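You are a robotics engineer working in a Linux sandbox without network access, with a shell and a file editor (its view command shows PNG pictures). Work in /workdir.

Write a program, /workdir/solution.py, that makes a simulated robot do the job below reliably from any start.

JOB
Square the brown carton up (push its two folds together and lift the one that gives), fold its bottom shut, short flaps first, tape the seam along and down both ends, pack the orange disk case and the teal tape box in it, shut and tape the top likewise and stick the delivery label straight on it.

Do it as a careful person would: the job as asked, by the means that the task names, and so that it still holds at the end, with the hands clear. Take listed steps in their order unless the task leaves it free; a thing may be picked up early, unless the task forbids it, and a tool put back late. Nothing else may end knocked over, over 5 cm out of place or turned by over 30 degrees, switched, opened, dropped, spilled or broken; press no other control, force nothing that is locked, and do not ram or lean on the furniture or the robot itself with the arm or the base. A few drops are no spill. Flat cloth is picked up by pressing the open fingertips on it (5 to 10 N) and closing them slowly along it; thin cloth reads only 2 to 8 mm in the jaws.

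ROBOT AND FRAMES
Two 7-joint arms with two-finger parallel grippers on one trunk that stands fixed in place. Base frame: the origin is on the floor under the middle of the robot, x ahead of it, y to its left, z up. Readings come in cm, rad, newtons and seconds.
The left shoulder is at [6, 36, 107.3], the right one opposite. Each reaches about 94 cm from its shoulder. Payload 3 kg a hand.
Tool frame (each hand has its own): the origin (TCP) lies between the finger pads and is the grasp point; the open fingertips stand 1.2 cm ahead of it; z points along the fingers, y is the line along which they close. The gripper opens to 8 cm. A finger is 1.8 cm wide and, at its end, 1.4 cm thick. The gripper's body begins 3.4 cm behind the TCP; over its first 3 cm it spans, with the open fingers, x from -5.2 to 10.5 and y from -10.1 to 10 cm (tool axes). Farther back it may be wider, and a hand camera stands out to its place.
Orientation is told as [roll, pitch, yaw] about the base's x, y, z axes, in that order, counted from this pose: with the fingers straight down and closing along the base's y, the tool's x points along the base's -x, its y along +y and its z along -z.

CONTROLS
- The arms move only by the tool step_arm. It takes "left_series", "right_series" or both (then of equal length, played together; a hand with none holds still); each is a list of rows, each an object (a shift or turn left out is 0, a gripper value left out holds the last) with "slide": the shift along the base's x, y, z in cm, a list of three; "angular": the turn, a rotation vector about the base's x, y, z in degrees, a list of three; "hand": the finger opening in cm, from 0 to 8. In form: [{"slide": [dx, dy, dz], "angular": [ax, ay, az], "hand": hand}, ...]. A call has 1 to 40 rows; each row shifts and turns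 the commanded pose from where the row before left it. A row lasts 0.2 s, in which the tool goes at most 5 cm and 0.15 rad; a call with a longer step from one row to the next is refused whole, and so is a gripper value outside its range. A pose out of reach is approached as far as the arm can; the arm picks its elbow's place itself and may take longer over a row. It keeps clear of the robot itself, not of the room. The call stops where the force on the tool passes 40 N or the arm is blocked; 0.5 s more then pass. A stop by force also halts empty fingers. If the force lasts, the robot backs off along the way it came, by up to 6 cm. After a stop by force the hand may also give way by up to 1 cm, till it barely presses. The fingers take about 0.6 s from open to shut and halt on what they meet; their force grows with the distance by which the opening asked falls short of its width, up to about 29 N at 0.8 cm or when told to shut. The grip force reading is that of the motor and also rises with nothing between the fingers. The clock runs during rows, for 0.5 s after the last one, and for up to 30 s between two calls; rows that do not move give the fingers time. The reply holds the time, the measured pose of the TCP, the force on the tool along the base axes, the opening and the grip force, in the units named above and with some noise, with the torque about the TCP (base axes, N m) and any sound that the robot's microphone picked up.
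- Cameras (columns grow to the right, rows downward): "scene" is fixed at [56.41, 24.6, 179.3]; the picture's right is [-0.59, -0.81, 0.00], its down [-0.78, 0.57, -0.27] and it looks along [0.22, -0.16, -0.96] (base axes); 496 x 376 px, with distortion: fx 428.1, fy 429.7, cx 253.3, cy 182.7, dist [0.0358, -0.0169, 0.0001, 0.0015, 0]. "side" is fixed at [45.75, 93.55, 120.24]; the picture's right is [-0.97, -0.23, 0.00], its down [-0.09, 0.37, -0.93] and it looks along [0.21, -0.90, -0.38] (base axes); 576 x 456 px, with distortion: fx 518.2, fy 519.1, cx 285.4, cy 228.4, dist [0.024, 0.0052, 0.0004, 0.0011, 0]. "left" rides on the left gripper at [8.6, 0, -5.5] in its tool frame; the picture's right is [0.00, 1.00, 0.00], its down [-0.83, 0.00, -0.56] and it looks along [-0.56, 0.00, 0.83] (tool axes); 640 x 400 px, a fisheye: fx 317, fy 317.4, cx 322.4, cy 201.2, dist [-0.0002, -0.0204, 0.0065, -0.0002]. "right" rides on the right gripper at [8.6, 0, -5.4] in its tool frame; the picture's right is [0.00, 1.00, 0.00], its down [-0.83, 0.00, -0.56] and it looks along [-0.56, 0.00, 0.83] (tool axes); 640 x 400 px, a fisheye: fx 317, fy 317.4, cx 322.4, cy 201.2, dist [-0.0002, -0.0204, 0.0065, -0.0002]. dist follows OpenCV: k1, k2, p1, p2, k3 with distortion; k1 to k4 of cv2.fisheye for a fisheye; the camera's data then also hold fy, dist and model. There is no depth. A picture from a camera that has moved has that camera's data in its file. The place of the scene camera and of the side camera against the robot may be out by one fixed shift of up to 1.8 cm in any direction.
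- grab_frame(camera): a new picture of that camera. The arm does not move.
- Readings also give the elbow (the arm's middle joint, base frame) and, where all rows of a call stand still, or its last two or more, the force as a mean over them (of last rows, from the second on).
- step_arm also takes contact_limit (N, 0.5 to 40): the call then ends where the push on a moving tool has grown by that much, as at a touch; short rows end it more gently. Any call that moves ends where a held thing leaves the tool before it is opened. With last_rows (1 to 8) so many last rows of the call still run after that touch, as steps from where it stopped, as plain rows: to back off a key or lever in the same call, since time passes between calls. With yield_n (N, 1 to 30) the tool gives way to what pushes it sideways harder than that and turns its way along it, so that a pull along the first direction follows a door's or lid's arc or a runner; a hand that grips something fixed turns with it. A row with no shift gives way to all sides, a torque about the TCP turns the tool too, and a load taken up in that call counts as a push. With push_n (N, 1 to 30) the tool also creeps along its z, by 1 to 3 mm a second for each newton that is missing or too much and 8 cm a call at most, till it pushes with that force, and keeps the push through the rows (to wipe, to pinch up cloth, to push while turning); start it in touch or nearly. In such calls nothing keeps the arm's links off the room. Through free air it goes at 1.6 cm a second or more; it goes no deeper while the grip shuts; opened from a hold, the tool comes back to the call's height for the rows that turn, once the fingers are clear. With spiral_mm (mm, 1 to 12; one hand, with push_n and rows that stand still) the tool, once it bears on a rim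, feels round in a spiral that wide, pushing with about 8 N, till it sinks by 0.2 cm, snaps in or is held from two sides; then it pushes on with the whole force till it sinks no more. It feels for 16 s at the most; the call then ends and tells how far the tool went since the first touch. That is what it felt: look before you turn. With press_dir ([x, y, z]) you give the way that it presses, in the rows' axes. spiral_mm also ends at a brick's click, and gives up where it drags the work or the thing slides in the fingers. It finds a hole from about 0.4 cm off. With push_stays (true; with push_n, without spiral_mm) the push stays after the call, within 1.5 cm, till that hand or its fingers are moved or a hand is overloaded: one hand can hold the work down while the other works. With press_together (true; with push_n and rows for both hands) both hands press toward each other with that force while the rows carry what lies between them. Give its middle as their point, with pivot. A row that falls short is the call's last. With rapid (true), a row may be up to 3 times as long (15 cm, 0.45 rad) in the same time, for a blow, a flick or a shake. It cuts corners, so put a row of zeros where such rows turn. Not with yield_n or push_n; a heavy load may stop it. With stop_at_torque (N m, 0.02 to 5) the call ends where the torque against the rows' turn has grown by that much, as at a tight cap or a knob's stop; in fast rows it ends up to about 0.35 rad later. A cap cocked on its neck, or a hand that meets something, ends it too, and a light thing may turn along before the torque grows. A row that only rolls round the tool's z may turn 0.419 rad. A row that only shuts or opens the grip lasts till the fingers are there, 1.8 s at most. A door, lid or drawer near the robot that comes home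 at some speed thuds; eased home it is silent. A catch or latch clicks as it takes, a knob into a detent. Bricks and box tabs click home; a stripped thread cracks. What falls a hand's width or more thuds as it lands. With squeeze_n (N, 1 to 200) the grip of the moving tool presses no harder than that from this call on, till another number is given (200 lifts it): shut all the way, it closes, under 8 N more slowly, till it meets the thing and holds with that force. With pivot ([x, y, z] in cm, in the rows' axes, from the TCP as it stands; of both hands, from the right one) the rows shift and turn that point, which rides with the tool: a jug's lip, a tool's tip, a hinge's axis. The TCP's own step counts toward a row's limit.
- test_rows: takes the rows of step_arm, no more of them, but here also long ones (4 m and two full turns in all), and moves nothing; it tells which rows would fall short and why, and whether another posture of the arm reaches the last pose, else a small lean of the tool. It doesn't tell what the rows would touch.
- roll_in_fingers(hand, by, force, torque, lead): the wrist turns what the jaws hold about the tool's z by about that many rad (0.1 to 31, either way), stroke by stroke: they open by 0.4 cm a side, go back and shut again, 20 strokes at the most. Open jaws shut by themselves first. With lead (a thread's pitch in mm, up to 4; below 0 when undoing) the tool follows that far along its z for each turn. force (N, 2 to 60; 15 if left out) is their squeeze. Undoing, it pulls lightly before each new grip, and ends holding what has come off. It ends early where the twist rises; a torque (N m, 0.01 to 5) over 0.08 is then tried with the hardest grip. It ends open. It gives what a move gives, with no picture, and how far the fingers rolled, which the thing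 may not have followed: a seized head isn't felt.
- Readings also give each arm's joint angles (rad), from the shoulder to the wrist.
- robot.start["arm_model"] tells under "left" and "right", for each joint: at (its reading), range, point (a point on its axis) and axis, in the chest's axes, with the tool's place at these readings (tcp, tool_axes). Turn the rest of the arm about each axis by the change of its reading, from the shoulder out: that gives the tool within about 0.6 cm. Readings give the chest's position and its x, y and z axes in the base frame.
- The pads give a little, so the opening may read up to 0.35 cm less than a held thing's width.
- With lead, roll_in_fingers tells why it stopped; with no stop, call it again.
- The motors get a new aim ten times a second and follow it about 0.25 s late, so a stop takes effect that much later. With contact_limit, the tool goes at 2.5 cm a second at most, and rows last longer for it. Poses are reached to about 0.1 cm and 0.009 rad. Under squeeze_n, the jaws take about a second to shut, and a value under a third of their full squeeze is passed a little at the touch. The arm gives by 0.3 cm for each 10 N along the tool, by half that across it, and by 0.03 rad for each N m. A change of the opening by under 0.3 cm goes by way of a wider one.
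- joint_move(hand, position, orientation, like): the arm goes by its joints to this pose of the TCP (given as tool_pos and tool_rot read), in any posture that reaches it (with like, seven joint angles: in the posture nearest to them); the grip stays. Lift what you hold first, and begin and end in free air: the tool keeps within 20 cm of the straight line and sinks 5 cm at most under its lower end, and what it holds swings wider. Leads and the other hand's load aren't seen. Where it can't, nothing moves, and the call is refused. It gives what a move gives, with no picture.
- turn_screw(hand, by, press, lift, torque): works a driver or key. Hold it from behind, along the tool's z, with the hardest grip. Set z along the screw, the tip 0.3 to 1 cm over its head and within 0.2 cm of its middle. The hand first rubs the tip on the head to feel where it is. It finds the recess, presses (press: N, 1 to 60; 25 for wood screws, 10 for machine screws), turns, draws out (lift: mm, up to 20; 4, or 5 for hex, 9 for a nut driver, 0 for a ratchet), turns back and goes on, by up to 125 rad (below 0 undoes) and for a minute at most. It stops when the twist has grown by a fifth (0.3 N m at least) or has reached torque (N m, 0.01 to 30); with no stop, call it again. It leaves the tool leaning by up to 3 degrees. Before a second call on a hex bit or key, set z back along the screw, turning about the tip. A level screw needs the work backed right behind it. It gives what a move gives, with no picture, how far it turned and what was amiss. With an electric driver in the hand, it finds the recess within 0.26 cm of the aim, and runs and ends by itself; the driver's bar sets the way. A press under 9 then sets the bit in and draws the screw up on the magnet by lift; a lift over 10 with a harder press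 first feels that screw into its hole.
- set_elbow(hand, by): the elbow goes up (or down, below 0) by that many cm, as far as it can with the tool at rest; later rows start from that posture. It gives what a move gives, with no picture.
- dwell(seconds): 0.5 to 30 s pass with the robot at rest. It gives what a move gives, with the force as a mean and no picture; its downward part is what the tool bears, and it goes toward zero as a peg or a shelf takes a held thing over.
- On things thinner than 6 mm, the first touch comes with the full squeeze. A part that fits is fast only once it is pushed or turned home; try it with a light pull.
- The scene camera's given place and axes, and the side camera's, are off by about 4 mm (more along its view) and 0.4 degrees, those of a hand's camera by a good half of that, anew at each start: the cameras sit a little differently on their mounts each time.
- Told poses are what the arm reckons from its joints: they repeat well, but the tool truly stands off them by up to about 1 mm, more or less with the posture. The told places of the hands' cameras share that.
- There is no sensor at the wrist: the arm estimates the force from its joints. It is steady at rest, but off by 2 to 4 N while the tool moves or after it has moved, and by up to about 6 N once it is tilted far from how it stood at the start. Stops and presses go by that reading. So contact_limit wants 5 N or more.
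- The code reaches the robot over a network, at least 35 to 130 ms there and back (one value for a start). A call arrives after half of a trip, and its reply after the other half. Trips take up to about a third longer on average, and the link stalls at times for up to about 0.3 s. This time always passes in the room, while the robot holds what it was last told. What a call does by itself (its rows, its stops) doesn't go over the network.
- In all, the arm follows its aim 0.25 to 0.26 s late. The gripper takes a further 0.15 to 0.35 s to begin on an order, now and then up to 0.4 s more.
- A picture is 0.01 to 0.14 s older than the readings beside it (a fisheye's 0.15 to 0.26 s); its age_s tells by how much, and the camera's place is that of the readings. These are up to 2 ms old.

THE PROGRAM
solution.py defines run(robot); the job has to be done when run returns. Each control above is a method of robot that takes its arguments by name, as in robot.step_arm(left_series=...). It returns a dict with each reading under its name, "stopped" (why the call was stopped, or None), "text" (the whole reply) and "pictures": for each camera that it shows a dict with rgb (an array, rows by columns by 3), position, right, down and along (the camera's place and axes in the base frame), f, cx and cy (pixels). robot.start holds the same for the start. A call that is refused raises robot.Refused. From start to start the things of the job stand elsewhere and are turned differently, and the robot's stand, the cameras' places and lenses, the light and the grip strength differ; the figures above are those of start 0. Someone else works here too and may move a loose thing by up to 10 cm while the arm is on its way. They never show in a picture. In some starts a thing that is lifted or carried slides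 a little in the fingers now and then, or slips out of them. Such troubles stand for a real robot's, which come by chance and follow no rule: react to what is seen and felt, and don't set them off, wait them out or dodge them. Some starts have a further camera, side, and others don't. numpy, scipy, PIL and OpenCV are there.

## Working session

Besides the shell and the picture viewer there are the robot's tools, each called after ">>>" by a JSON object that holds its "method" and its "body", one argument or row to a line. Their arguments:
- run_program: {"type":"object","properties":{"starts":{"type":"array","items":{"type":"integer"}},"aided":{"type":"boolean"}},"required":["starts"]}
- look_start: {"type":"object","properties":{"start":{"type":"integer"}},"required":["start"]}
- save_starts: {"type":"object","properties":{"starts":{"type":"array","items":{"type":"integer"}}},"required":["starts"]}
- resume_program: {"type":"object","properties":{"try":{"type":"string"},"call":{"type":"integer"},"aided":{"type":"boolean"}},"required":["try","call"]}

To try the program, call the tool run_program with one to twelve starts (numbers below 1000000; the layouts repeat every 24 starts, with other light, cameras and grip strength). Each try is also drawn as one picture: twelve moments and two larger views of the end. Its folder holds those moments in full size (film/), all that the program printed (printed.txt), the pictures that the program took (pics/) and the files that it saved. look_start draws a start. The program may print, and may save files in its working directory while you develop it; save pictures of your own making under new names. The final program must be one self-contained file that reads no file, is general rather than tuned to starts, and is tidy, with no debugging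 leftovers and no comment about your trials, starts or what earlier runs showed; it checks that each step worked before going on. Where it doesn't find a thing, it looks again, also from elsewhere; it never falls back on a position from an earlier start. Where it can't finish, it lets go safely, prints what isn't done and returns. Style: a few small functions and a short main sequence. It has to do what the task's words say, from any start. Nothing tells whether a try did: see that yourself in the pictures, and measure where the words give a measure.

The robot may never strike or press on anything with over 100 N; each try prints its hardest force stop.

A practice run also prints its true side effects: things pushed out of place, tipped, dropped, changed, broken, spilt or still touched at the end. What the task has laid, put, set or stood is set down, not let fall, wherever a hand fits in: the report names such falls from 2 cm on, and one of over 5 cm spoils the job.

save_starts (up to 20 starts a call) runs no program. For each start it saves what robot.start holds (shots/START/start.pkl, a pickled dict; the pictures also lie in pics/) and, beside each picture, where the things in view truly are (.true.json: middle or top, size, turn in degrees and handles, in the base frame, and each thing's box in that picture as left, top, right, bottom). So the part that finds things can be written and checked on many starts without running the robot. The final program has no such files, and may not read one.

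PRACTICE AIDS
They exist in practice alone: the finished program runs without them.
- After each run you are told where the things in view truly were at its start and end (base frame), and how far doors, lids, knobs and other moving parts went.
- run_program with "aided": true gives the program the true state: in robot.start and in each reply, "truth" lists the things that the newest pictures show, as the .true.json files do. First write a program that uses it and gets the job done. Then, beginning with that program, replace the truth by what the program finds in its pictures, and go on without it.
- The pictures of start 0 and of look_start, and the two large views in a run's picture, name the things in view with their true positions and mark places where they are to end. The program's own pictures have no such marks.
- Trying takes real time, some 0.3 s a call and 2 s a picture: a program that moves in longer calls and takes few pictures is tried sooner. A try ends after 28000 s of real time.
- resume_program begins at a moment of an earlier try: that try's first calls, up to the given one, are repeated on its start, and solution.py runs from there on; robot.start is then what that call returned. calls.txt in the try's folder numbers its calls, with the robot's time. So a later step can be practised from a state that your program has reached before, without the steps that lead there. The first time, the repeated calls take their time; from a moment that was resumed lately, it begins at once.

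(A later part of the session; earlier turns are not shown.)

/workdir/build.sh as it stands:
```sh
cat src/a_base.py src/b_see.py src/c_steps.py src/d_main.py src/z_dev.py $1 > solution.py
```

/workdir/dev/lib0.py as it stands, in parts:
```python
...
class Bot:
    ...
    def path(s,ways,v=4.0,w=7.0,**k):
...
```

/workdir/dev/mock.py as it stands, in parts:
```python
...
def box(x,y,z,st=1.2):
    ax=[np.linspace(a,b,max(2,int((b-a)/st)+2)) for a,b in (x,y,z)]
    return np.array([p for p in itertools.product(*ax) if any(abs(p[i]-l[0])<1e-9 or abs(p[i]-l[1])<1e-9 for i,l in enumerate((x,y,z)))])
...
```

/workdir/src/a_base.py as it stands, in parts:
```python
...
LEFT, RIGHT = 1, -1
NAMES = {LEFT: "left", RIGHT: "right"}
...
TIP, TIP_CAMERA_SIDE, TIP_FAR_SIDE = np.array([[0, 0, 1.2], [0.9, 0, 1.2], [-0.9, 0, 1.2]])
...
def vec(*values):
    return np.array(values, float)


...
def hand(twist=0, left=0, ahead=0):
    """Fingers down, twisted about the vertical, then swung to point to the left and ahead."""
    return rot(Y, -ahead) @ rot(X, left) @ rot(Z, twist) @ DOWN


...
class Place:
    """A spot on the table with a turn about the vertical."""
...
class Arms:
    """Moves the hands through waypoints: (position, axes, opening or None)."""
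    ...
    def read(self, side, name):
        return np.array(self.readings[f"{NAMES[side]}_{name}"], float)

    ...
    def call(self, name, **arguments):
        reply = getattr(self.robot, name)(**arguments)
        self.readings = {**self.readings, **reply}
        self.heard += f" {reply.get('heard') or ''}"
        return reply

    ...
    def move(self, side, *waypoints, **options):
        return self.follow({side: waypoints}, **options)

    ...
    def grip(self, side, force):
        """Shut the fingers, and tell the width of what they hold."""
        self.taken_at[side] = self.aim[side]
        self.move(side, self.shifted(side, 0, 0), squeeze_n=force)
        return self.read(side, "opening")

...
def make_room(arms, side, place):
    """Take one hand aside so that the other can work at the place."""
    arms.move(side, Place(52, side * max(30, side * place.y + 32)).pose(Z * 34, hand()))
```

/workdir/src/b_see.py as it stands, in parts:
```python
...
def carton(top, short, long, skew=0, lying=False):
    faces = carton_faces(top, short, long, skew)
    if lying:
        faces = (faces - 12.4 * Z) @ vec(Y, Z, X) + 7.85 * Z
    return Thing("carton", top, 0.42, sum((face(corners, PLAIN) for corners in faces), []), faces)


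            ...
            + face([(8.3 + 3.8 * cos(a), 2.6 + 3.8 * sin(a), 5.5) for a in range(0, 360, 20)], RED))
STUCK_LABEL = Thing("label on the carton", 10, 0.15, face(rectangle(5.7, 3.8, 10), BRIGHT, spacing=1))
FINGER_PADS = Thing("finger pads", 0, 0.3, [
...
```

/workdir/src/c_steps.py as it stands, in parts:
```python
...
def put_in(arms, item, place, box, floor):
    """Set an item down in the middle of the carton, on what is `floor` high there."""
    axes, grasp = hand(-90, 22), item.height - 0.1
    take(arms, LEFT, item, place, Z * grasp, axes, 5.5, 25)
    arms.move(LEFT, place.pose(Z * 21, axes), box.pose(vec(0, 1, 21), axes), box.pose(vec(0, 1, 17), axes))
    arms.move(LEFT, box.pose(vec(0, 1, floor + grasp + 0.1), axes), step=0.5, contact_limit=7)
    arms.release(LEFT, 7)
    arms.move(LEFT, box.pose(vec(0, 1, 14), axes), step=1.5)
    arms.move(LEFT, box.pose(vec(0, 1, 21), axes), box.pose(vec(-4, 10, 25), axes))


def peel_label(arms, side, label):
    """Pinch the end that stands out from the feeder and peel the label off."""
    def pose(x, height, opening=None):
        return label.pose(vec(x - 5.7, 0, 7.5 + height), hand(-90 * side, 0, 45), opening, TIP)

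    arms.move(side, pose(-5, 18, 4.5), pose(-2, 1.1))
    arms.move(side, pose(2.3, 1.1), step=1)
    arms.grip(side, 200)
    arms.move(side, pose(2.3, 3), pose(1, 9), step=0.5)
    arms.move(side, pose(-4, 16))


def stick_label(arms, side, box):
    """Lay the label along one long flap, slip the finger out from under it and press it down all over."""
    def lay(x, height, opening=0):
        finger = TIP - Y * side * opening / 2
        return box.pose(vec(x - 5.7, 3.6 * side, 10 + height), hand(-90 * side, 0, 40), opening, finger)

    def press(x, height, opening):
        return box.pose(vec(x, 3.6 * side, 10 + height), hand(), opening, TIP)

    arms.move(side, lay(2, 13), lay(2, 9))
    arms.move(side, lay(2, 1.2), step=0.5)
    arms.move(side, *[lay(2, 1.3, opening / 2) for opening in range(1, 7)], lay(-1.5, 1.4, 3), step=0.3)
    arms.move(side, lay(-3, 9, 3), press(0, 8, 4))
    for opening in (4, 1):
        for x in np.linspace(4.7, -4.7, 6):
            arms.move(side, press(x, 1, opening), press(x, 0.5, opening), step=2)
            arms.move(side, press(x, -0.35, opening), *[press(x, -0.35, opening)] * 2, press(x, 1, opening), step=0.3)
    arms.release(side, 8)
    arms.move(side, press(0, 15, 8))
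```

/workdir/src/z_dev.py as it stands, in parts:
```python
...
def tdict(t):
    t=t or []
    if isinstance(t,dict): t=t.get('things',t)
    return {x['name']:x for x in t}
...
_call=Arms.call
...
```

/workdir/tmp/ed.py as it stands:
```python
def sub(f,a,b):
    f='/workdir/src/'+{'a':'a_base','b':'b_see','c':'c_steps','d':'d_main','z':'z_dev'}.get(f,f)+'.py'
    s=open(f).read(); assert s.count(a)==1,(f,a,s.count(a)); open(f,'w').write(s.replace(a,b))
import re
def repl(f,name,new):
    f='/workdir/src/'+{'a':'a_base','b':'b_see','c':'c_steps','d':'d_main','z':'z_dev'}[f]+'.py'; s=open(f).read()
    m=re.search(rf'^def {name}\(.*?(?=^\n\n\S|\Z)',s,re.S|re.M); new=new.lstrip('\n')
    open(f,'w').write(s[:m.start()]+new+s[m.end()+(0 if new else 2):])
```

View /workdir/runs/041_start11/film/10_704s.png

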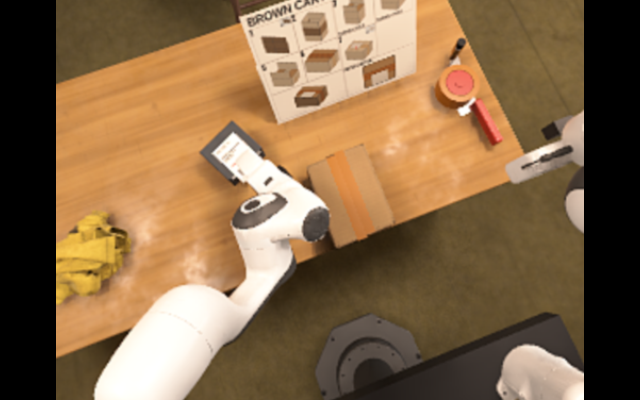

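```bash
cd /workdir && cat > ex/l1.py <<'E'

from PIL import Image
def snap(arms,tag,cams=('side','left','right')):
    T={}
    for c in cams:
        try:
            r=arms.call('grab_frame',camera=c); T.update(tdict(r.get('truth'))); Image.fromarray(r['pictures'][c]['rgb']).save(f's_{tag}_{c}.png')
        except arms.robot.Refused: pass
    t=T.get('delivery label')
    print(tag,arms.read(LEFT,'tool_pos'),'F',arms.read(LEFT,'contact_force'),'o',arms.read(LEFT,'opening'),t and {k:v for k,v in t.items() if k not in('name','box','size')},flush=True)
def run(robot):
    arms=Arms(robot); side=LEFT
    label=Place(82.03,13.25,25.8); box=Place(62.3,-9.6,0)
    def pose(x, height, opening=None):
        return label.pose(vec(x - 5.7, 0, 7.5 + height), hand(-90 * side, 0, 45), opening, TIP)
    arms.move(side, pose(-5, 18, 4.5), pose(-2, 1.1))
    arms.move(RIGHT, Place(70,-30).pose(Z*34,hand(90,0,0),8), label.pose(vec(-5,-22,17),hand(90,40,0),8))
    snap(arms,'0')
    arms.move(side, pose(2.3, 1.1), step=1)
    snap(arms,'1')
    arms.grip(side, 200)
    snap(arms,'2')
    arms.move(side, pose(2.3, 3), step=0.5)
    snap(arms,'3')
    arms.move(side,  pose(1, 9), step=0.5)
    snap(arms,'4')
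E
sh build.sh ex/l1.py
```

```text
(no output)
```

>>> {"method": "resume_program", "body": {
  "try": "041_start11",
  "call": 303,
  "aided": true
}}

```text
start 11: the program crashed; ended at 708 s after 2 calls; force stops 0; side effects: none; picture: runs/042_start11/film.png
truly, at the start (base frame, cm): brown carton middle [67.2, -17.0, 75.2], turned -81.0 degrees; orange disk case middle [62.8, 19.8, 76.7], turned 4.0 degrees; brown carton inside top [63.0, -17.6, 82.8], turned -81.0 degrees; teal tape box middle [61.0, 3.1, 76.2], turned -39.0 degrees; delivery label middle [82.2, 13.2, 82.5], turned -64.0 degrees; brown carton back bottom flap middle [60.9, -33.1, 76.1], turned to 0.0 degrees (shut 90.0, open 0.0); brown carton front bottom flap middle [58.7, -18.3, 75.2], turned to 0.0 degrees (shut 90.0, open 0.0); brown carton back wall middle [69.5, -31.8, 76.1], turned to 178.0 degrees (shut 90.0, open 0.0); brown carton left bottom flap middle [58.6, -15.2, 75.8], turned to 0.0 degrees (shut 90.0, open 0.0); brown carton left wall middle [66.8, -14.0, 75.8], turned to 2.0 degrees (shut 90.0, open 0.0); brown carton back top flap middle [78.0, -30.5, 76.1], turned to 0.0 degrees (shut 90.0, open 0.0); brown carton front top flap middle [75.7, -15.7, 75.2], turned to 0.0 degrees (shut 90.0, open 0.0); brown carton left top flap middle [74.9, -12.8, 75.8], turned to 0.0 degrees (shut 90.0, open 0.0); label feeder middle [84.5, 14.3, 78.7], turned -64.0 degrees; red tape gun middle [77.3, -50.6, 77.9], turned 2.0 degrees
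truly, at the end (base frame, cm): brown carton middle [63.0, -17.4, 80.0], turned 180.0 degrees; orange disk case middle [62.6, -8.9, 77.0], turned 179.0 degrees; brown carton inside top [63.0, -9.8, 75.8], turned 180.0 degrees; teal tape box middle [62.7, -8.9, 79.9], turned 180.0 degrees; delivery label middle [82.2, 13.2, 82.5], turned -64.0 degrees; label feeder middle [84.5, 14.3, 78.7], turned -64.0 degrees; brown carton back wall middle [62.4, -2.1, 80.0], turned to 92.6 degrees (shut 90.0, open 0.0); brown carton left top flap middle [69.6, -9.9, 83.8], turned to 99.3 degrees (shut 90.0, open 0.0); brown carton back top flap middle [62.4, -5.9, 84.8], turned to 90.5 degrees (shut 90.0, open 0.0); brown carton left wall middle [73.4, -9.8, 80.0], turned to 87.4 degrees (shut 90.0, open 0.0); brown carton back bottom flap middle [62.4, -5.9, 75.2], turned to 90.0 degrees (shut 90.0, open 0.0); brown carton left bottom flap middle [69.6, -9.9, 75.6], turned to 89.9 degrees (shut 90.0, open 0.0); brown carton front top flap middle [63.0, -13.6, 84.8], turned to 90.5 degrees (shut 90.0, open 0.0); carton leaflet middle [99.7, -20.4, 88.3], turned -89.0 degrees; brown carton right top flap middle [55.8, -9.5, 83.9], turned to 98.4 degrees (shut 90.0, open 0.0); brown carton front bottom flap middle [63.0, -13.6, 75.2], turned to 90.0 degrees (shut 90.0, open 0.0)
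truly, parts that move: brown carton back bottom flap turns from 90 (shut) to 0 (open) degrees: 0 at the start, 0 to 90.5 on the way, 90 at the end; brown carton front bottom flap turns from 90 (shut) to 0 (open) degrees: 0 at the start, -2 to 90.5 on the way, 90 at the end; brown carton back wall turns from 90 (shut) to 0 (open) degrees: 178 at the start, 45 to 178 on the way, 92.6 at the end; brown carton left bottom flap turns from 90 (shut) to 0 (open) degrees: 0 at the start, 0 to 163.5 on the way, 89.9 at the end; brown carton left wall turns from 90 (shut) to 0 (open) degrees: 2 at the start, 2 to 135 on the way, 87.4 at the end; brown carton back top flap turns from 90 (shut) to 0 (open) degrees: 0 at the start, -99.1 to 90.5 on the way, 90.5 at the end; brown carton front top flap turns from 90 (shut) to 0 (open) degrees: 0 at the start, -99.3 to 90.6 on the way, 90.5 at the end; brown carton left top flap turns from 90 (shut) to 0 (open) degrees: 0 at the start, -50.1 to 167.3 on the way, 99.3 at the end
   REACH run 1019 ['right hand out of reach, approached as far as the arm can: row 19 (row 19: the arm is stretched; short by 0.5 cm and 0.017 rad)']
Traceback (most recent call last):
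  File "solution.py", line 1019, in run
    arms.move(RIGHT, Place(70,-30).pose(Z*34,hand(90,0,0),8), label.pose(vec(-5,-22,17),hand(90,40,0),8))
    ~~~~~~~~~^^^^^^^^^^^^^^^^^^^^^^^^^^^^^^^^^^^^^^^^^^^^^^^^^^^^^^^^^^^^^^^^^^^^^^^^^^^^^^^^^^^^^^^^^^^^
  File "solution.py", line 152, in move
    return self.follow({side: waypoints}, **options)
           ~~~~~~~~~~~^^^^^^^^^^^^^^^^^^^^^^^^^^^^^^
  File "solution.py", line 148, in follow
    raise Failed(stopped or "a hand fell short of its pose")
<run_path>.Failed: a hand fell short of its pose
```

```bash
cd /workdir && python3 - <<'E'
s=open('ex/l1.py').read()
s=s.replace("arms.move(RIGHT, Place(70,-30).pose(Z*34,hand(90,0,0),8), label.pose(vec(-5,-22,17),hand(90,40,0),8))","with suppress(Failed): arms.move(RIGHT, Place(70,-30).pose(Z*34,hand(90,0,0),8), Place(80,-10).pose(Z*20,hand(90,35,0),8),Place(81,-3).pose(Z*10,hand(90,40,0),8))")
open('ex/l1.py','w').write(s)
E
sh build.sh ex/l1.py
```

```text
(no output)
```

>>> {"method": "resume_program", "body": {
  "try": "041_start11",
  "call": 303,
  "aided": true
}}

```text
start 11: the program ran to its end; ended at 722 s after 21 calls; force stops 0; side effects: delivery label is still touched; picture: runs/043_start11/film.png
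truly, at the start (base frame, cm): brown carton middle [67.2, -17.0, 75.2], turned -81.0 degrees; orange disk case middle [62.8, 19.8, 76.7], turned 4.0 degrees; brown carton inside top [63.0, -17.6, 82.8], turned -81.0 degrees; teal tape box middle [61.0, 3.1, 76.2], turned -39.0 degrees; delivery label middle [82.2, 13.2, 82.5], turned -64.0 degrees; brown carton back bottom flap middle [60.9, -33.1, 76.1], turned to 0.0 degrees (shut 90.0, open 0.0); brown carton front bottom flap middle [58.7, -18.3, 75.2], turned to 0.0 degrees (shut 90.0, open 0.0); brown carton back wall middle [69.5, -31.8, 76.1], turned to 178.0 degrees (shut 90.0, open 0.0); brown carton left bottom flap middle [58.6, -15.2, 75.8], turned to 0.0 degrees (shut 90.0, open 0.0); brown carton left wall middle [66.8, -14.0, 75.8], turned to 2.0 degrees (shut 90.0, open 0.0); brown carton back top flap middle [78.0, -30.5, 76.1], turned to 0.0 degrees (shut 90.0, open 0.0); brown carton front top flap middle [75.7, -15.7, 75.2], turned to 0.0 degrees (shut 90.0, open 0.0); brown carton left top flap middle [74.9, -12.8, 75.8], turned to 0.0 degrees (shut 90.0, open 0.0); label feeder middle [84.5, 14.3, 78.7], turned -64.0 degrees; red tape gun middle [77.3, -50.6, 77.9], turned 2.0 degrees
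truly, at the end (base frame, cm): brown carton middle [63.0, -17.4, 80.0], turned 180.0 degrees; delivery label middle [80.0, 12.2, 88.1], turned -64.0 degrees; brown carton left wall middle [73.4, -9.8, 80.0], turned to 87.4 degrees (shut 90.0, open 0.0); brown carton left top flap middle [69.6, -9.9, 83.8], turned to 99.3 degrees (shut 90.0, open 0.0); label feeder middle [84.6, 14.3, 78.7], turned -64.0 degrees; brown carton left bottom flap middle [69.6, -9.9, 75.6], turned to 89.9 degrees (shut 90.0, open 0.0); brown carton back top flap middle [62.4, -5.9, 84.8], turned to 90.5 degrees (shut 90.0, open 0.0); brown carton back wall middle [62.4, -2.1, 80.0], turned to 92.6 degrees (shut 90.0, open 0.0); brown carton front top flap middle [63.0, -13.6, 84.8], turned to 90.5 degrees (shut 90.0, open 0.0); brown carton back bottom flap middle [62.4, -5.9, 75.2], turned to 90.0 degrees (shut 90.0, open 0.0); carton leaflet middle [99.7, -20.4, 88.3], turned -89.0 degrees; brown carton right top flap middle [55.8, -9.5, 83.9], turned to 98.4 degrees (shut 90.0, open 0.0); brown carton right wall middle [52.0, -9.7, 80.0], turned to 87.4 degrees (shut 90.0, open 0.0)
truly, parts that move: brown carton back bottom flap turns from 90 (shut) to 0 (open) degrees: 0 at the start, 0 to 90 on the way, 90 at the end; brown carton front bottom flap turns from 90 (shut) to 0 (open) degrees: 0 at the start, 0 to 0 on the way, 0 at the end; brown carton back wall turns from 90 (shut) to 0 (open) degrees: 178 at the start, 92.6 to 178 on the way, 92.6 at the end; brown carton left bottom flap turns from 90 (shut) to 0 (open) degrees: 0 at the start, 0 to 89.9 on the way, 89.9 at the end; brown carton left wall turns from 90 (shut) to 0 (open) degrees: 2 at the start, 2 to 87.4 on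 the way, 87.4 at the end; brown carton back top flap turns from 90 (shut) to 0 (open) degrees: 0 at the start, 0 to 90.5 on the way, 90.5 at the end; brown carton front top flap turns from 90 (shut) to 0 (open) degrees: 0 at the start, 0 to 90.5 on the way, 90.5 at the end; brown carton left top flap turns from 90 (shut) to 0 (open) degrees: 0 at the start, 0 to 99.3 on the way, 99.3 at the end
0 [74.4   9.5  84.43] F [-1.7  0.6 -2.2] o 4.51 {'centre': [82.2, 13.2, 82.5], 'yaw': -64.0, 'tilt': 0, 'foot_top_z': [82.4, 82.6]}
1 [78.23 11.33 84.49] F [-2.3 -0.8 -2.4] o 4.51 {'centre': [82.2, 13.2, 82.6], 'yaw': -64.0, 'tilt': 0, 'foot_top_z': [82.5, 82.7]}
2 [78.35 11.39 84.87] F [0.1 0.9 5.8] o 0.02 {'centre': [81.9, 13.0, 85.1], 'yaw': -64.0, 'tilt': 44, 'foot_top_z': [82.5, 87.7]}
3 [78.24 11.4  86.37] F [-1.4  0.9 -2.6] o 0.02 {'centre': [82.6, 13.4, 84.5], 'yaw': -64.0, 'tilt': 19, 'foot_top_z': [82.5, 86.6]}
4 [77.1  10.89 92.34] F [-1.4  0.6 -3.7] o 0.02 {'centre': [80.0, 12.2, 88.1], 'yaw': -64.0, 'tilt': 55, 'foot_top_z': [83.6, 92.6]}
```

```bash
cd /workdir && cat > tmp/grid.py <<'E'
import sys
from PIL import Image,ImageDraw
out,cols,scale,*fs=sys.argv[1:]; cols=int(cols); scale=float(scale); crop=None
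if ',' in fs[0]: crop=tuple(map(int,fs.pop(0).split(',')))
ims=[Image.open(f).convert('RGB') for f in fs]
if crop: ims=[i.crop(crop) for i in ims]
ims=[i.resize((int(i.width*scale),int(i.height*scale)),Image.LANCZOS) for i in ims]
w=max(i.width for i in ims);h=max(i.height for i in ims)
o=Image.new('RGB',(w*cols,h*-(-len(ims)//cols)))
for k,(i,f) in enumerate(zip(ims,fs)):
    ImageDraw.Draw(i).text((3,3),f[-34:],fill=(0,255,0)); o.paste(i,(k%cols*w,k//cols*h))
o.save(out)
E
python3 tmp/grid.py tmp/o.png 3 1 120,0,520,400 runs/043_start11/s_*_right.png runs/043_start11/s_2_left.png
```

```text
(no output)
```

View /workdir/tmp/o.png

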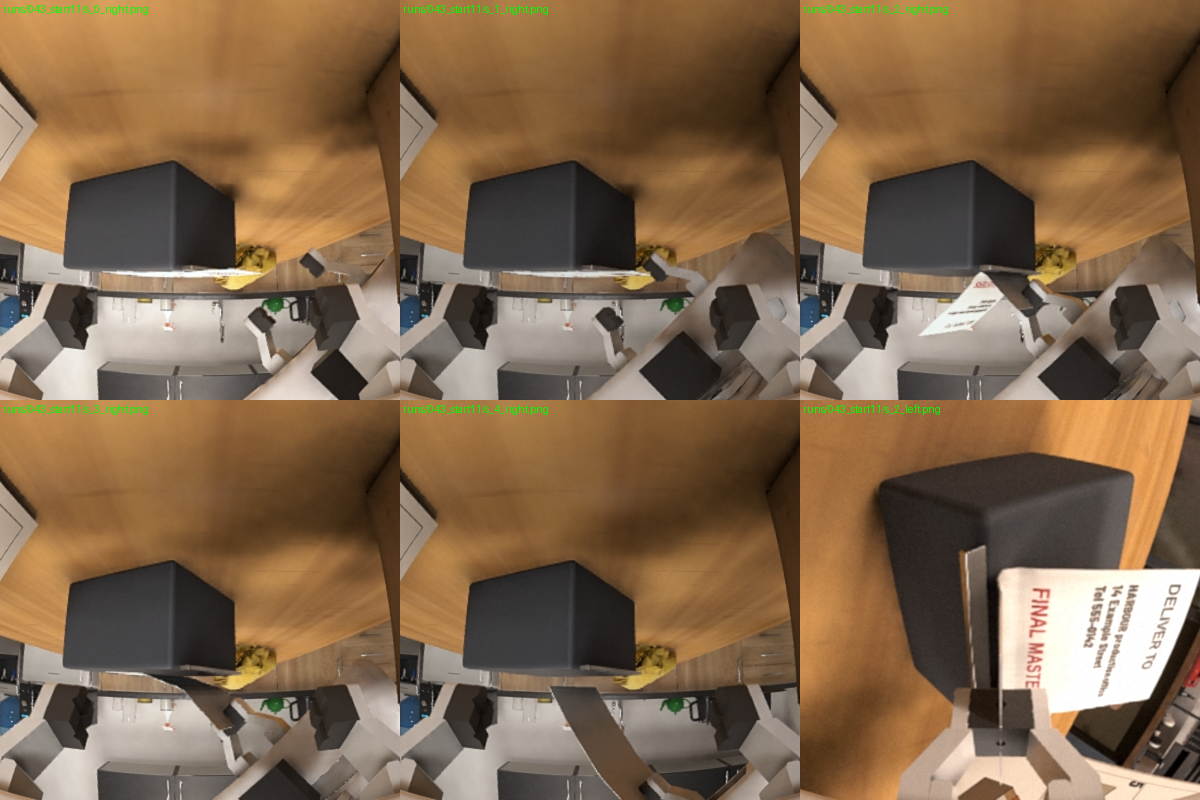

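```bash
cd /workdir && python3 tmp/grid.py tmp/o.png 3 2.2 220,240,420,400 runs/043_start11/s_[234]_right.png && python3 tmp/grid.py tmp/o2.png 3 0.8 120,0,640,400 runs/043_start11/s_[134]_left.png && python3 -c "
from PIL import Image
a=Image.open('tmp/o.png');b=Image.open('tmp/o2.png');o=Image.new('RGB',(max(a.width,b.width),a.height+b.height));o.paste(a,(0,0));o.paste(b,(0,a.height));o.save('tmp/o.png')"
```

```text
(no output)
```

View /workdir/tmp/o.png

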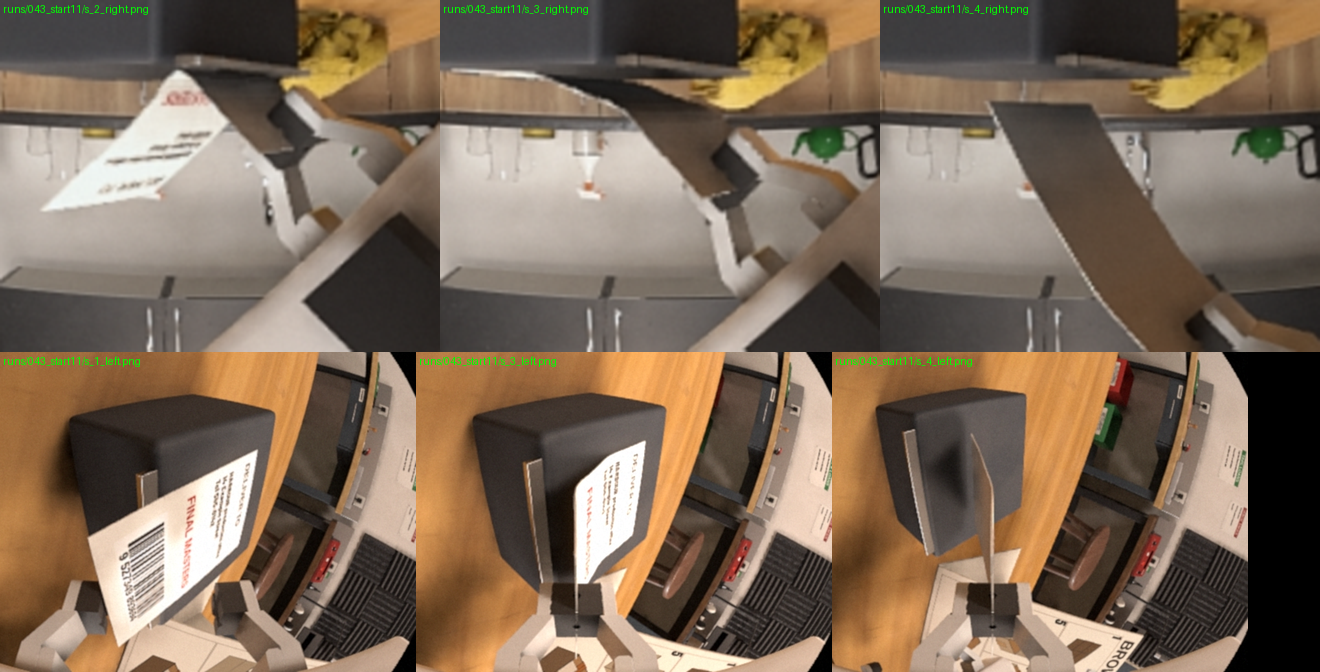

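```bash
cd /workdir && python3 - <<'E'
import sys; sys.path.insert(0,'tmp')
from ed import *
repl('c','peel_label','''
def peel_label(arms, side, label):
    """Lift the end that stands out from the feeder on the lower finger, pinch it and peel the label off."""
    def pose(x, height, opening=None):
        return label.pose(vec(x - 5.7, 0, 7.5 + height), hand(-90 * side, 0, 45), opening, TIP)

    arms.move(side, pose(-5, 18, 2.8), pose(-2, 0))
    arms.move(side, pose(1.9, 0), step=0.5)
    arms.move(side, pose(2.1, 1.9), step=0.3)
    arms.grip(side, 200)
    arms.move(side, pose(2.4, 3.5), pose(4.5, 8), pose(2, 11), step=0.5)
    arms.move(side, pose(-4, 16))
''')
sub('c','''    arms.move(side, lay(2, 13), lay(2, 9))
    arms.move(side, lay(2, 1.2), step=0.5)
    arms.move(side, *[lay(2, 1.3, opening / 2) for opening in range(1, 7)], lay(-1.5, 1.4, 3), step=0.3)
''','''    arms.move(side, lay(5.5, 13), lay(5.5, 9))
    arms.move(side, lay(5.3, 8), lay(3, 5), lay(2.2, 2.8), step=0.5)
    arms.move(side, lay(2.2, 0.8), step=0.2, contact_limit=8)
    low = arms.aim[side][0][2] - lay(0, 0)[0][2]
    arms.move(side, *[lay(2.2, low, opening / 2) for opening in range(1, 7)], step=0.3)
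    arms.move(side, lay(-1.5, low, 3), step=0.3)
''')
E
cat > ex/l1.py <<'E'

from PIL import Image
N=[0]
def snap(arms,side,tag):
    T={}
    for c in ('side',NAMES[side]):
        try:
            r=_call(arms,'grab_frame',camera=c); T.update(tdict(r.get('truth'))); Image.fromarray(r['pictures'][c]['rgb']).save(f's_{N[0]:02d}_{c}.png')
        except arms.robot.Refused: pass
    t=T.get('delivery label')
    print(N[0],tag,arms.read(side,'tool_pos'),'F',arms.read(side,'contact_force'),'o',arms.read(side,'opening'),t and (t['centre'],t['yaw'],t['tilt'],t['foot_top_z']),flush=True); N[0]+=1
def watch(limit):
    _move=Arms.move
    def move(s,side,*w,**k):
        r=_move(s,side,*w,**k); f=sys._getframe(1)
        if f.f_code.co_name in('peel_label','stick_label','grip') and N[0]<limit: snap(s,side,f.f_code.co_name[:4])
        return r
    Arms.move=move
def run(robot):
    arms=Arms(robot); side=LEFT
    label=Place(82.03,13.25,25.8); box=Place(62.3,-9.6,0)
    make_room(arms,RIGHT,box); watch(12)
    peel_label(arms,side,label); stick_label(arms,side,box); snap(arms,side,'end')
E
sh build.sh ex/l1.py
```

```text
(no output)
```

>>> {"method": "resume_program", "body": {
  "try": "041_start11",
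  "call": 303,
  "aided": true
}}

```text
start 11: the program ran to its end; ended at 791 s after 65 calls; force stops 0; side effects: none; picture: runs/044_start11/film.png
truly, at the start (base frame, cm): brown carton middle [67.2, -17.0, 75.2], turned -81.0 degrees; orange disk case middle [62.8, 19.8, 76.7], turned 4.0 degrees; brown carton inside top [63.0, -17.6, 82.8], turned -81.0 degrees; teal tape box middle [61.0, 3.1, 76.2], turned -39.0 degrees; delivery label middle [82.2, 13.2, 82.5], turned -64.0 degrees; brown carton back bottom flap middle [60.9, -33.1, 76.1], turned to 0.0 degrees (shut 90.0, open 0.0); brown carton front bottom flap middle [58.7, -18.3, 75.2], turned to 0.0 degrees (shut 90.0, open 0.0); brown carton back wall middle [69.5, -31.8, 76.1], turned to 178.0 degrees (shut 90.0, open 0.0); brown carton left bottom flap middle [58.6, -15.2, 75.8], turned to 0.0 degrees (shut 90.0, open 0.0); brown carton left wall middle [66.8, -14.0, 75.8], turned to 2.0 degrees (shut 90.0, open 0.0); brown carton back top flap middle [78.0, -30.5, 76.1], turned to 0.0 degrees (shut 90.0, open 0.0); brown carton front top flap middle [75.7, -15.7, 75.2], turned to 0.0 degrees (shut 90.0, open 0.0); brown carton left top flap middle [74.9, -12.8, 75.8], turned to 0.0 degrees (shut 90.0, open 0.0); label feeder middle [84.5, 14.3, 78.7], turned -64.0 degrees; red tape gun middle [77.3, -50.6, 77.9], turned 2.0 degrees
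truly, at the end (base frame, cm): brown carton middle [63.0, -17.4, 80.0], turned 180.0 degrees; delivery label middle [62.5, -6.2, 85.0], turned -90.0 degrees; brown carton back top flap middle [62.4, -5.9, 84.8], turned to 90.4 degrees (shut 90.0, open 0.0); brown carton front top flap middle [63.0, -13.6, 84.8], turned to 90.4 degrees (shut 90.0, open 0.0); brown carton right top flap middle [55.8, -9.5, 83.9], turned to 98.4 degrees (shut 90.0, open 0.0); brown carton left top flap middle [69.6, -9.9, 83.8], turned to 99.3 degrees (shut 90.0, open 0.0); brown carton back wall middle [62.4, -2.1, 80.0], turned to 92.6 degrees (shut 90.0, open 0.0); brown carton right wall middle [52.0, -9.7, 80.0], turned to 87.4 degrees (shut 90.0, open 0.0); brown carton left wall middle [73.4, -9.8, 80.0], turned to 87.4 degrees (shut 90.0, open 0.0); brown carton back bottom flap middle [62.4, -5.9, 75.2], turned to 90.0 degrees (shut 90.0, open 0.0); label feeder middle [84.5, 14.3, 78.7], turned -64.0 degrees; red tape gun middle [77.7, -50.4, 77.9], turned 3.0 degrees; carton leaflet middle [99.7, -20.4, 88.3], turned -89.0 degrees
truly, parts that move: brown carton back bottom flap turns from 90 (shut) to 0 (open) degrees: 0 at the start, 0 to 90 on the way, 90 at the end; brown carton front bottom flap turns from 90 (shut) to 0 (open) degrees: 0 at the start, 0 to 0 on the way, 0 at the end; brown carton back wall turns from 90 (shut) to 0 (open) degrees: 178 at the start, 92.6 to 178 on the way, 92.6 at the end; brown carton left bottom flap turns from 90 (shut) to 0 (open) degrees: 0 at the start, 0 to 0 on the way, 0 at the end; brown carton left wall turns from 90 (shut) to 0 (open) degrees: 2 at the start, 2 to 87.4 on the way, 87.4 at the end; brown carton back top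 flap turns from 90 (shut) to 0 (open) degrees: 0 at the start, 0 to 90.5 on the way, 90.4 at the end; brown carton front top flap turns from 90 (shut) to 0 (open) degrees: 0 at the start, 0 to 90.5 on the way, 90.4 at the end; brown carton left top flap turns from 90 (shut) to 0 (open) degrees: 0 at the start, 0 to 99.3 on the way, 99.3 at the end
0 peel [74.29  9.55 83.35] F [-2.2  0.7 -2. ] o 2.75 ([82.2, 13.2, 82.5], -64.0, 0, [82.4, 82.6])
1 peel [77.88 11.18 83.33] F [-2.5  0.  -1.1] o 2.75 ([82.2, 13.2, 82.5], -64.0, 0, [82.4, 82.6])
2 peel [78.08 11.3  85.23] F [-2.3  0.4 -3.3] o 2.75 ([82.4, 13.2, 83.3], -64.0, 0, [82.5, 84.2])
3 grip [78.   11.26 85.23] F [-4.3  0.2 -1.1] o 0.02 ([82.7, 13.4, 83.9], -64.0, 0, [82.5, 85.3])
4 peel [77.98 11.16 94.3 ] F [-0.9  1.  -1.2] o 0.02 ([81.1, 12.6, 89.8], -64.0, 56, [85.3, 94.4])
5 peel [72.67  8.6  99.32] F [-1.   0.6 -1.5] o 0.02 ([75.8, 9.9, 94.8], -64.0, 55, [90.3, 99.4])
6 stic [61.43 -6.08 94.93] F [-1.2  0.2 -1. ] o 0.02 ([64.5, -6.2, 90.2], -90.0, 59, [85.4, 95.0])
7 stic [58.09 -6.11 88.7 ] F [-0.8  0.5  0.7] o 0.02 ([63.1, -6.3, 86.8], -90.0, 9, [84.9, 88.7])
8 stic [58.06 -6.06 87.89] F [-2.1  0.6  0.9] o 0.02 ([63.1, -6.2, 86.4], -90.0, 0, [84.9, 87.9])
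9 stic [59.21 -6.03 88.83] F [-3.8  0.6 -1.2] o 3.02 ([63.1, -6.2, 86.4], -90.0, 0, [84.9, 87.9])
10 stic [55.56 -6.03 88.83] F [-0.3  1.   0.1] o 3.02 ([62.4, -6.2, 85.0], -90.0, 0, [84.9, 85.0])
11 stic [62.33 -6.04 94.27] F [-2.3  0.3  0.7] o 4.03 ([62.4, -6.2, 85.0], -90.0, 0, [84.9, 85.0])
12 end [ 62.34  -6.02 101.35] F [-0.2  0.7  0.3] o 8.0 ([62.5, -6.2, 85.0], -90.0, 0, [84.9, 85.0])
```

```bash
cd /workdir && python3 tmp/grid.py tmp/o.png 4 0.7 140,0,640,400 runs/044_start11/s_0[1-4]_left.png runs/044_start11/s_0[6-9]_left.png runs/044_start11/s_1[0-2]_left.png; grep stick_label runs/044_start11/moves.txt | sed -n 3,14p | cut -c1-90,150-260
```

```text
#10 stick_label:718 t728.6 | l p[58.06 -6.06 87.89] F[-2.1 0.6 0.9] o0.02 g30 | r p[51.97 left hand): the force on the tool changed by as much as was asked; the commanded pose now li
#11 stick_label:720 t731.1 | l p[59.21 -6.03 88.83] F[-3.8 0.6 -1.2] o3.02 g0 | r p[51.97 
#12 stick_label:721 t735.1 | l p[55.56 -6.03 88.83] F[-0.3 1.0 0.1] o3.02 g0 | r p[51.97 -
#13 stick_label:722 t740.1 | l p[62.33 -6.04 94.27] F[-2.3 0.3 0.7] o4.03 g0 | r p[51.96 -
#14 stick_label:725 t742.6 | l p[67.01 -6.11 86.69] F[-0.6 0.9 2.8] o4.03 g0 | r p[51.97 -
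#15 stick_label:726 t745.3 | l p[67.02 -6.04 87.23] F[0.6 -0.4 -1.2] o4.03 g0 | r p[51.98 
#16 stick_label:725 t746.5 | l p[65.12 -6.06 86.68] F[0.1 0.8 1.2] o4.03 g0 | r p[51.98 -4
#17 stick_label:726 t749.1 | l p[65.11 -6.04 87.2] F[-0.2 -0.5 -0.1] o4.03 g0 | r p[51.97 
#18 stick_label:725 t750.1 | l p[63.28 -6.08 86.79] F[-0.4 0.2 1.2] o4.03 g0 | r p[51.97 -
#19 stick_label:726 t752.7 | l p[63.25 -5.94 87.22] F[-0.2 -0.9 -1.1] o4.03 g0 | r p[51.97
#20 stick_label:725 t753.7 | l p[61.42 -6.04 86.77] F[-0.5 -0.2 1.9] o4.03 g0 | r p[51.96 
#21 stick_label:726 t756.4 | l p[61.36 -6.05 87.29] F[0.5 -0.1 -0.7] o4.03 g0 | r p[51.98 
```

View /workdir/tmp/o.png

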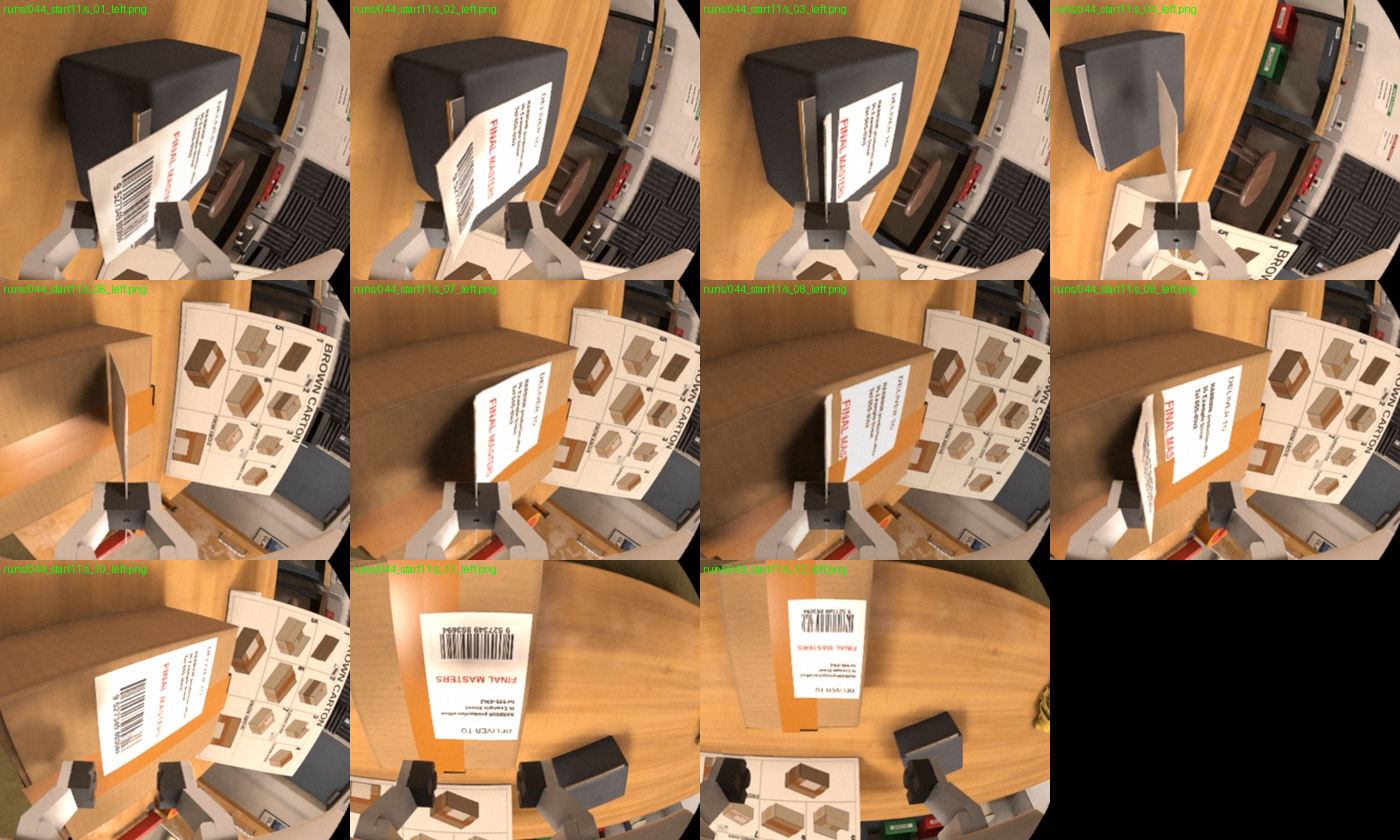

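```bash
cd /workdir && python3 -c "
from PIL import Image
im=Image.open('runs/044_start11/s_06_left.png').crop((370,20,640,330)).rotate(90,expand=True); im.resize((im.width*3,im.height*3),Image.LANCZOS).save('tmp/o.png')"
```

```text
(no output)
```

View /workdir/tmp/o.png

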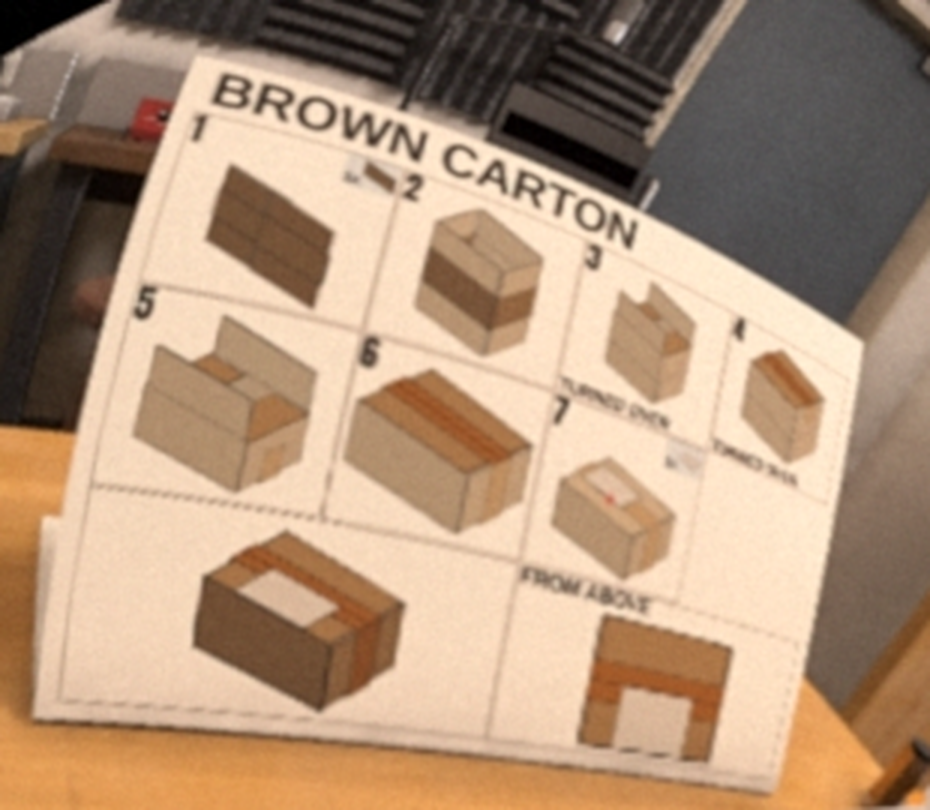

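```bash
cd /workdir && python3 - <<'E'
import sys; sys.path.insert(0,'tmp')
from ed import *
sub('c','''    axes, grasp = hand(-90, 22), item.height - 0.1
''','''    axes, grasp = hand(-90, 22), item.height - 0.1
    make_room(arms, RIGHT, Place(box.x, box.y - 3))
''')
sub('b','"carton", top, 0.42','"carton", top, 0.38')
sub('b','"label on the carton", 10, 0.15','"label on the carton", 10, 0.25')
E
sh build.sh; time python3 tmp/dry.py 3 6 7 19 2>&1 | tail -30
```

```text
== layout 3 52 {'flat': [70, -25, 21], 'case': [63, 6, 69], 'teal': [78, 5, 6], 'label': [87, 7, 3], 'gun': [78, -53, 5]}
  attempt slide 499  NEAR l feeder 1.1
  attempt slide 503  NEAR l feeder 1.0
== layout 6 52 {'flat': [64, -33, 0], 'case': [64, -2, 28], 'teal': [78, 4, 62], 'label': [90, -5, 20], 'gun': [72, -60, 6]}
  attempt fold_short_flaps 578  NEAR r feeder 0.9
  attempt carry 521  NEAR r gun 1.2
  look make_room 179 831 rows 2 gap 1.9 | r m 0.71 j4 err 0.0 low 107.7
  look take_pictures 382 832 rows 3 gap 1.9 | l m 0.81 j4 err 0.0 low 106.2
  attempt stick_label 718 869 rows 3 gap 50.8 | r m 0.16 j6 err 0.0 low 86.6
  attempt stick_label 719 872 rows 3 gap 51.0 | r m 0.09 j6 err 0.0 low 84.2
  attempt stick_label 721 876 rows 3 gap 51.1 | r m 0.06 j6 err 0.0 low 83.0
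  attempt stick_label 722 878 rows 3 gap 51.1 | r m 0.08 j6 err 0.0 low 83.8
  attempt stick_label 723 883 rows 3 gap 50.9 | r m 0.1 j6 err 0.0 low 87.6
== layout 7 57 {'flat': [73, -10, -11], 'case': [80, 36, 29], 'teal': [68, 19, -76], 'label': [92, 28, 9], 'gun': [82, -34, 0]}
== layout 19 52 {'flat': [68, 1, -16], 'case': [59, 29, 31], 'teal': [71, 28, -14], 'label': [86, 37, -28], 'gun': [74, -30, -4]}
  attempt square_up 553  NEAR r gun 1.6
  attempt square_up 554  NEAR r gun 1.8
  attempt peel_label 700 769 rows 2 gap 54.8 | l m 0.05 j7 err 0.0 low 78.6
  attempt peel_label 701 770 rows 3 gap 53.5 | l m 0.07 j7 err 0.0 low 78.6
real	2m6.913s
user	2m5.419s
sys	0m0.194s
```

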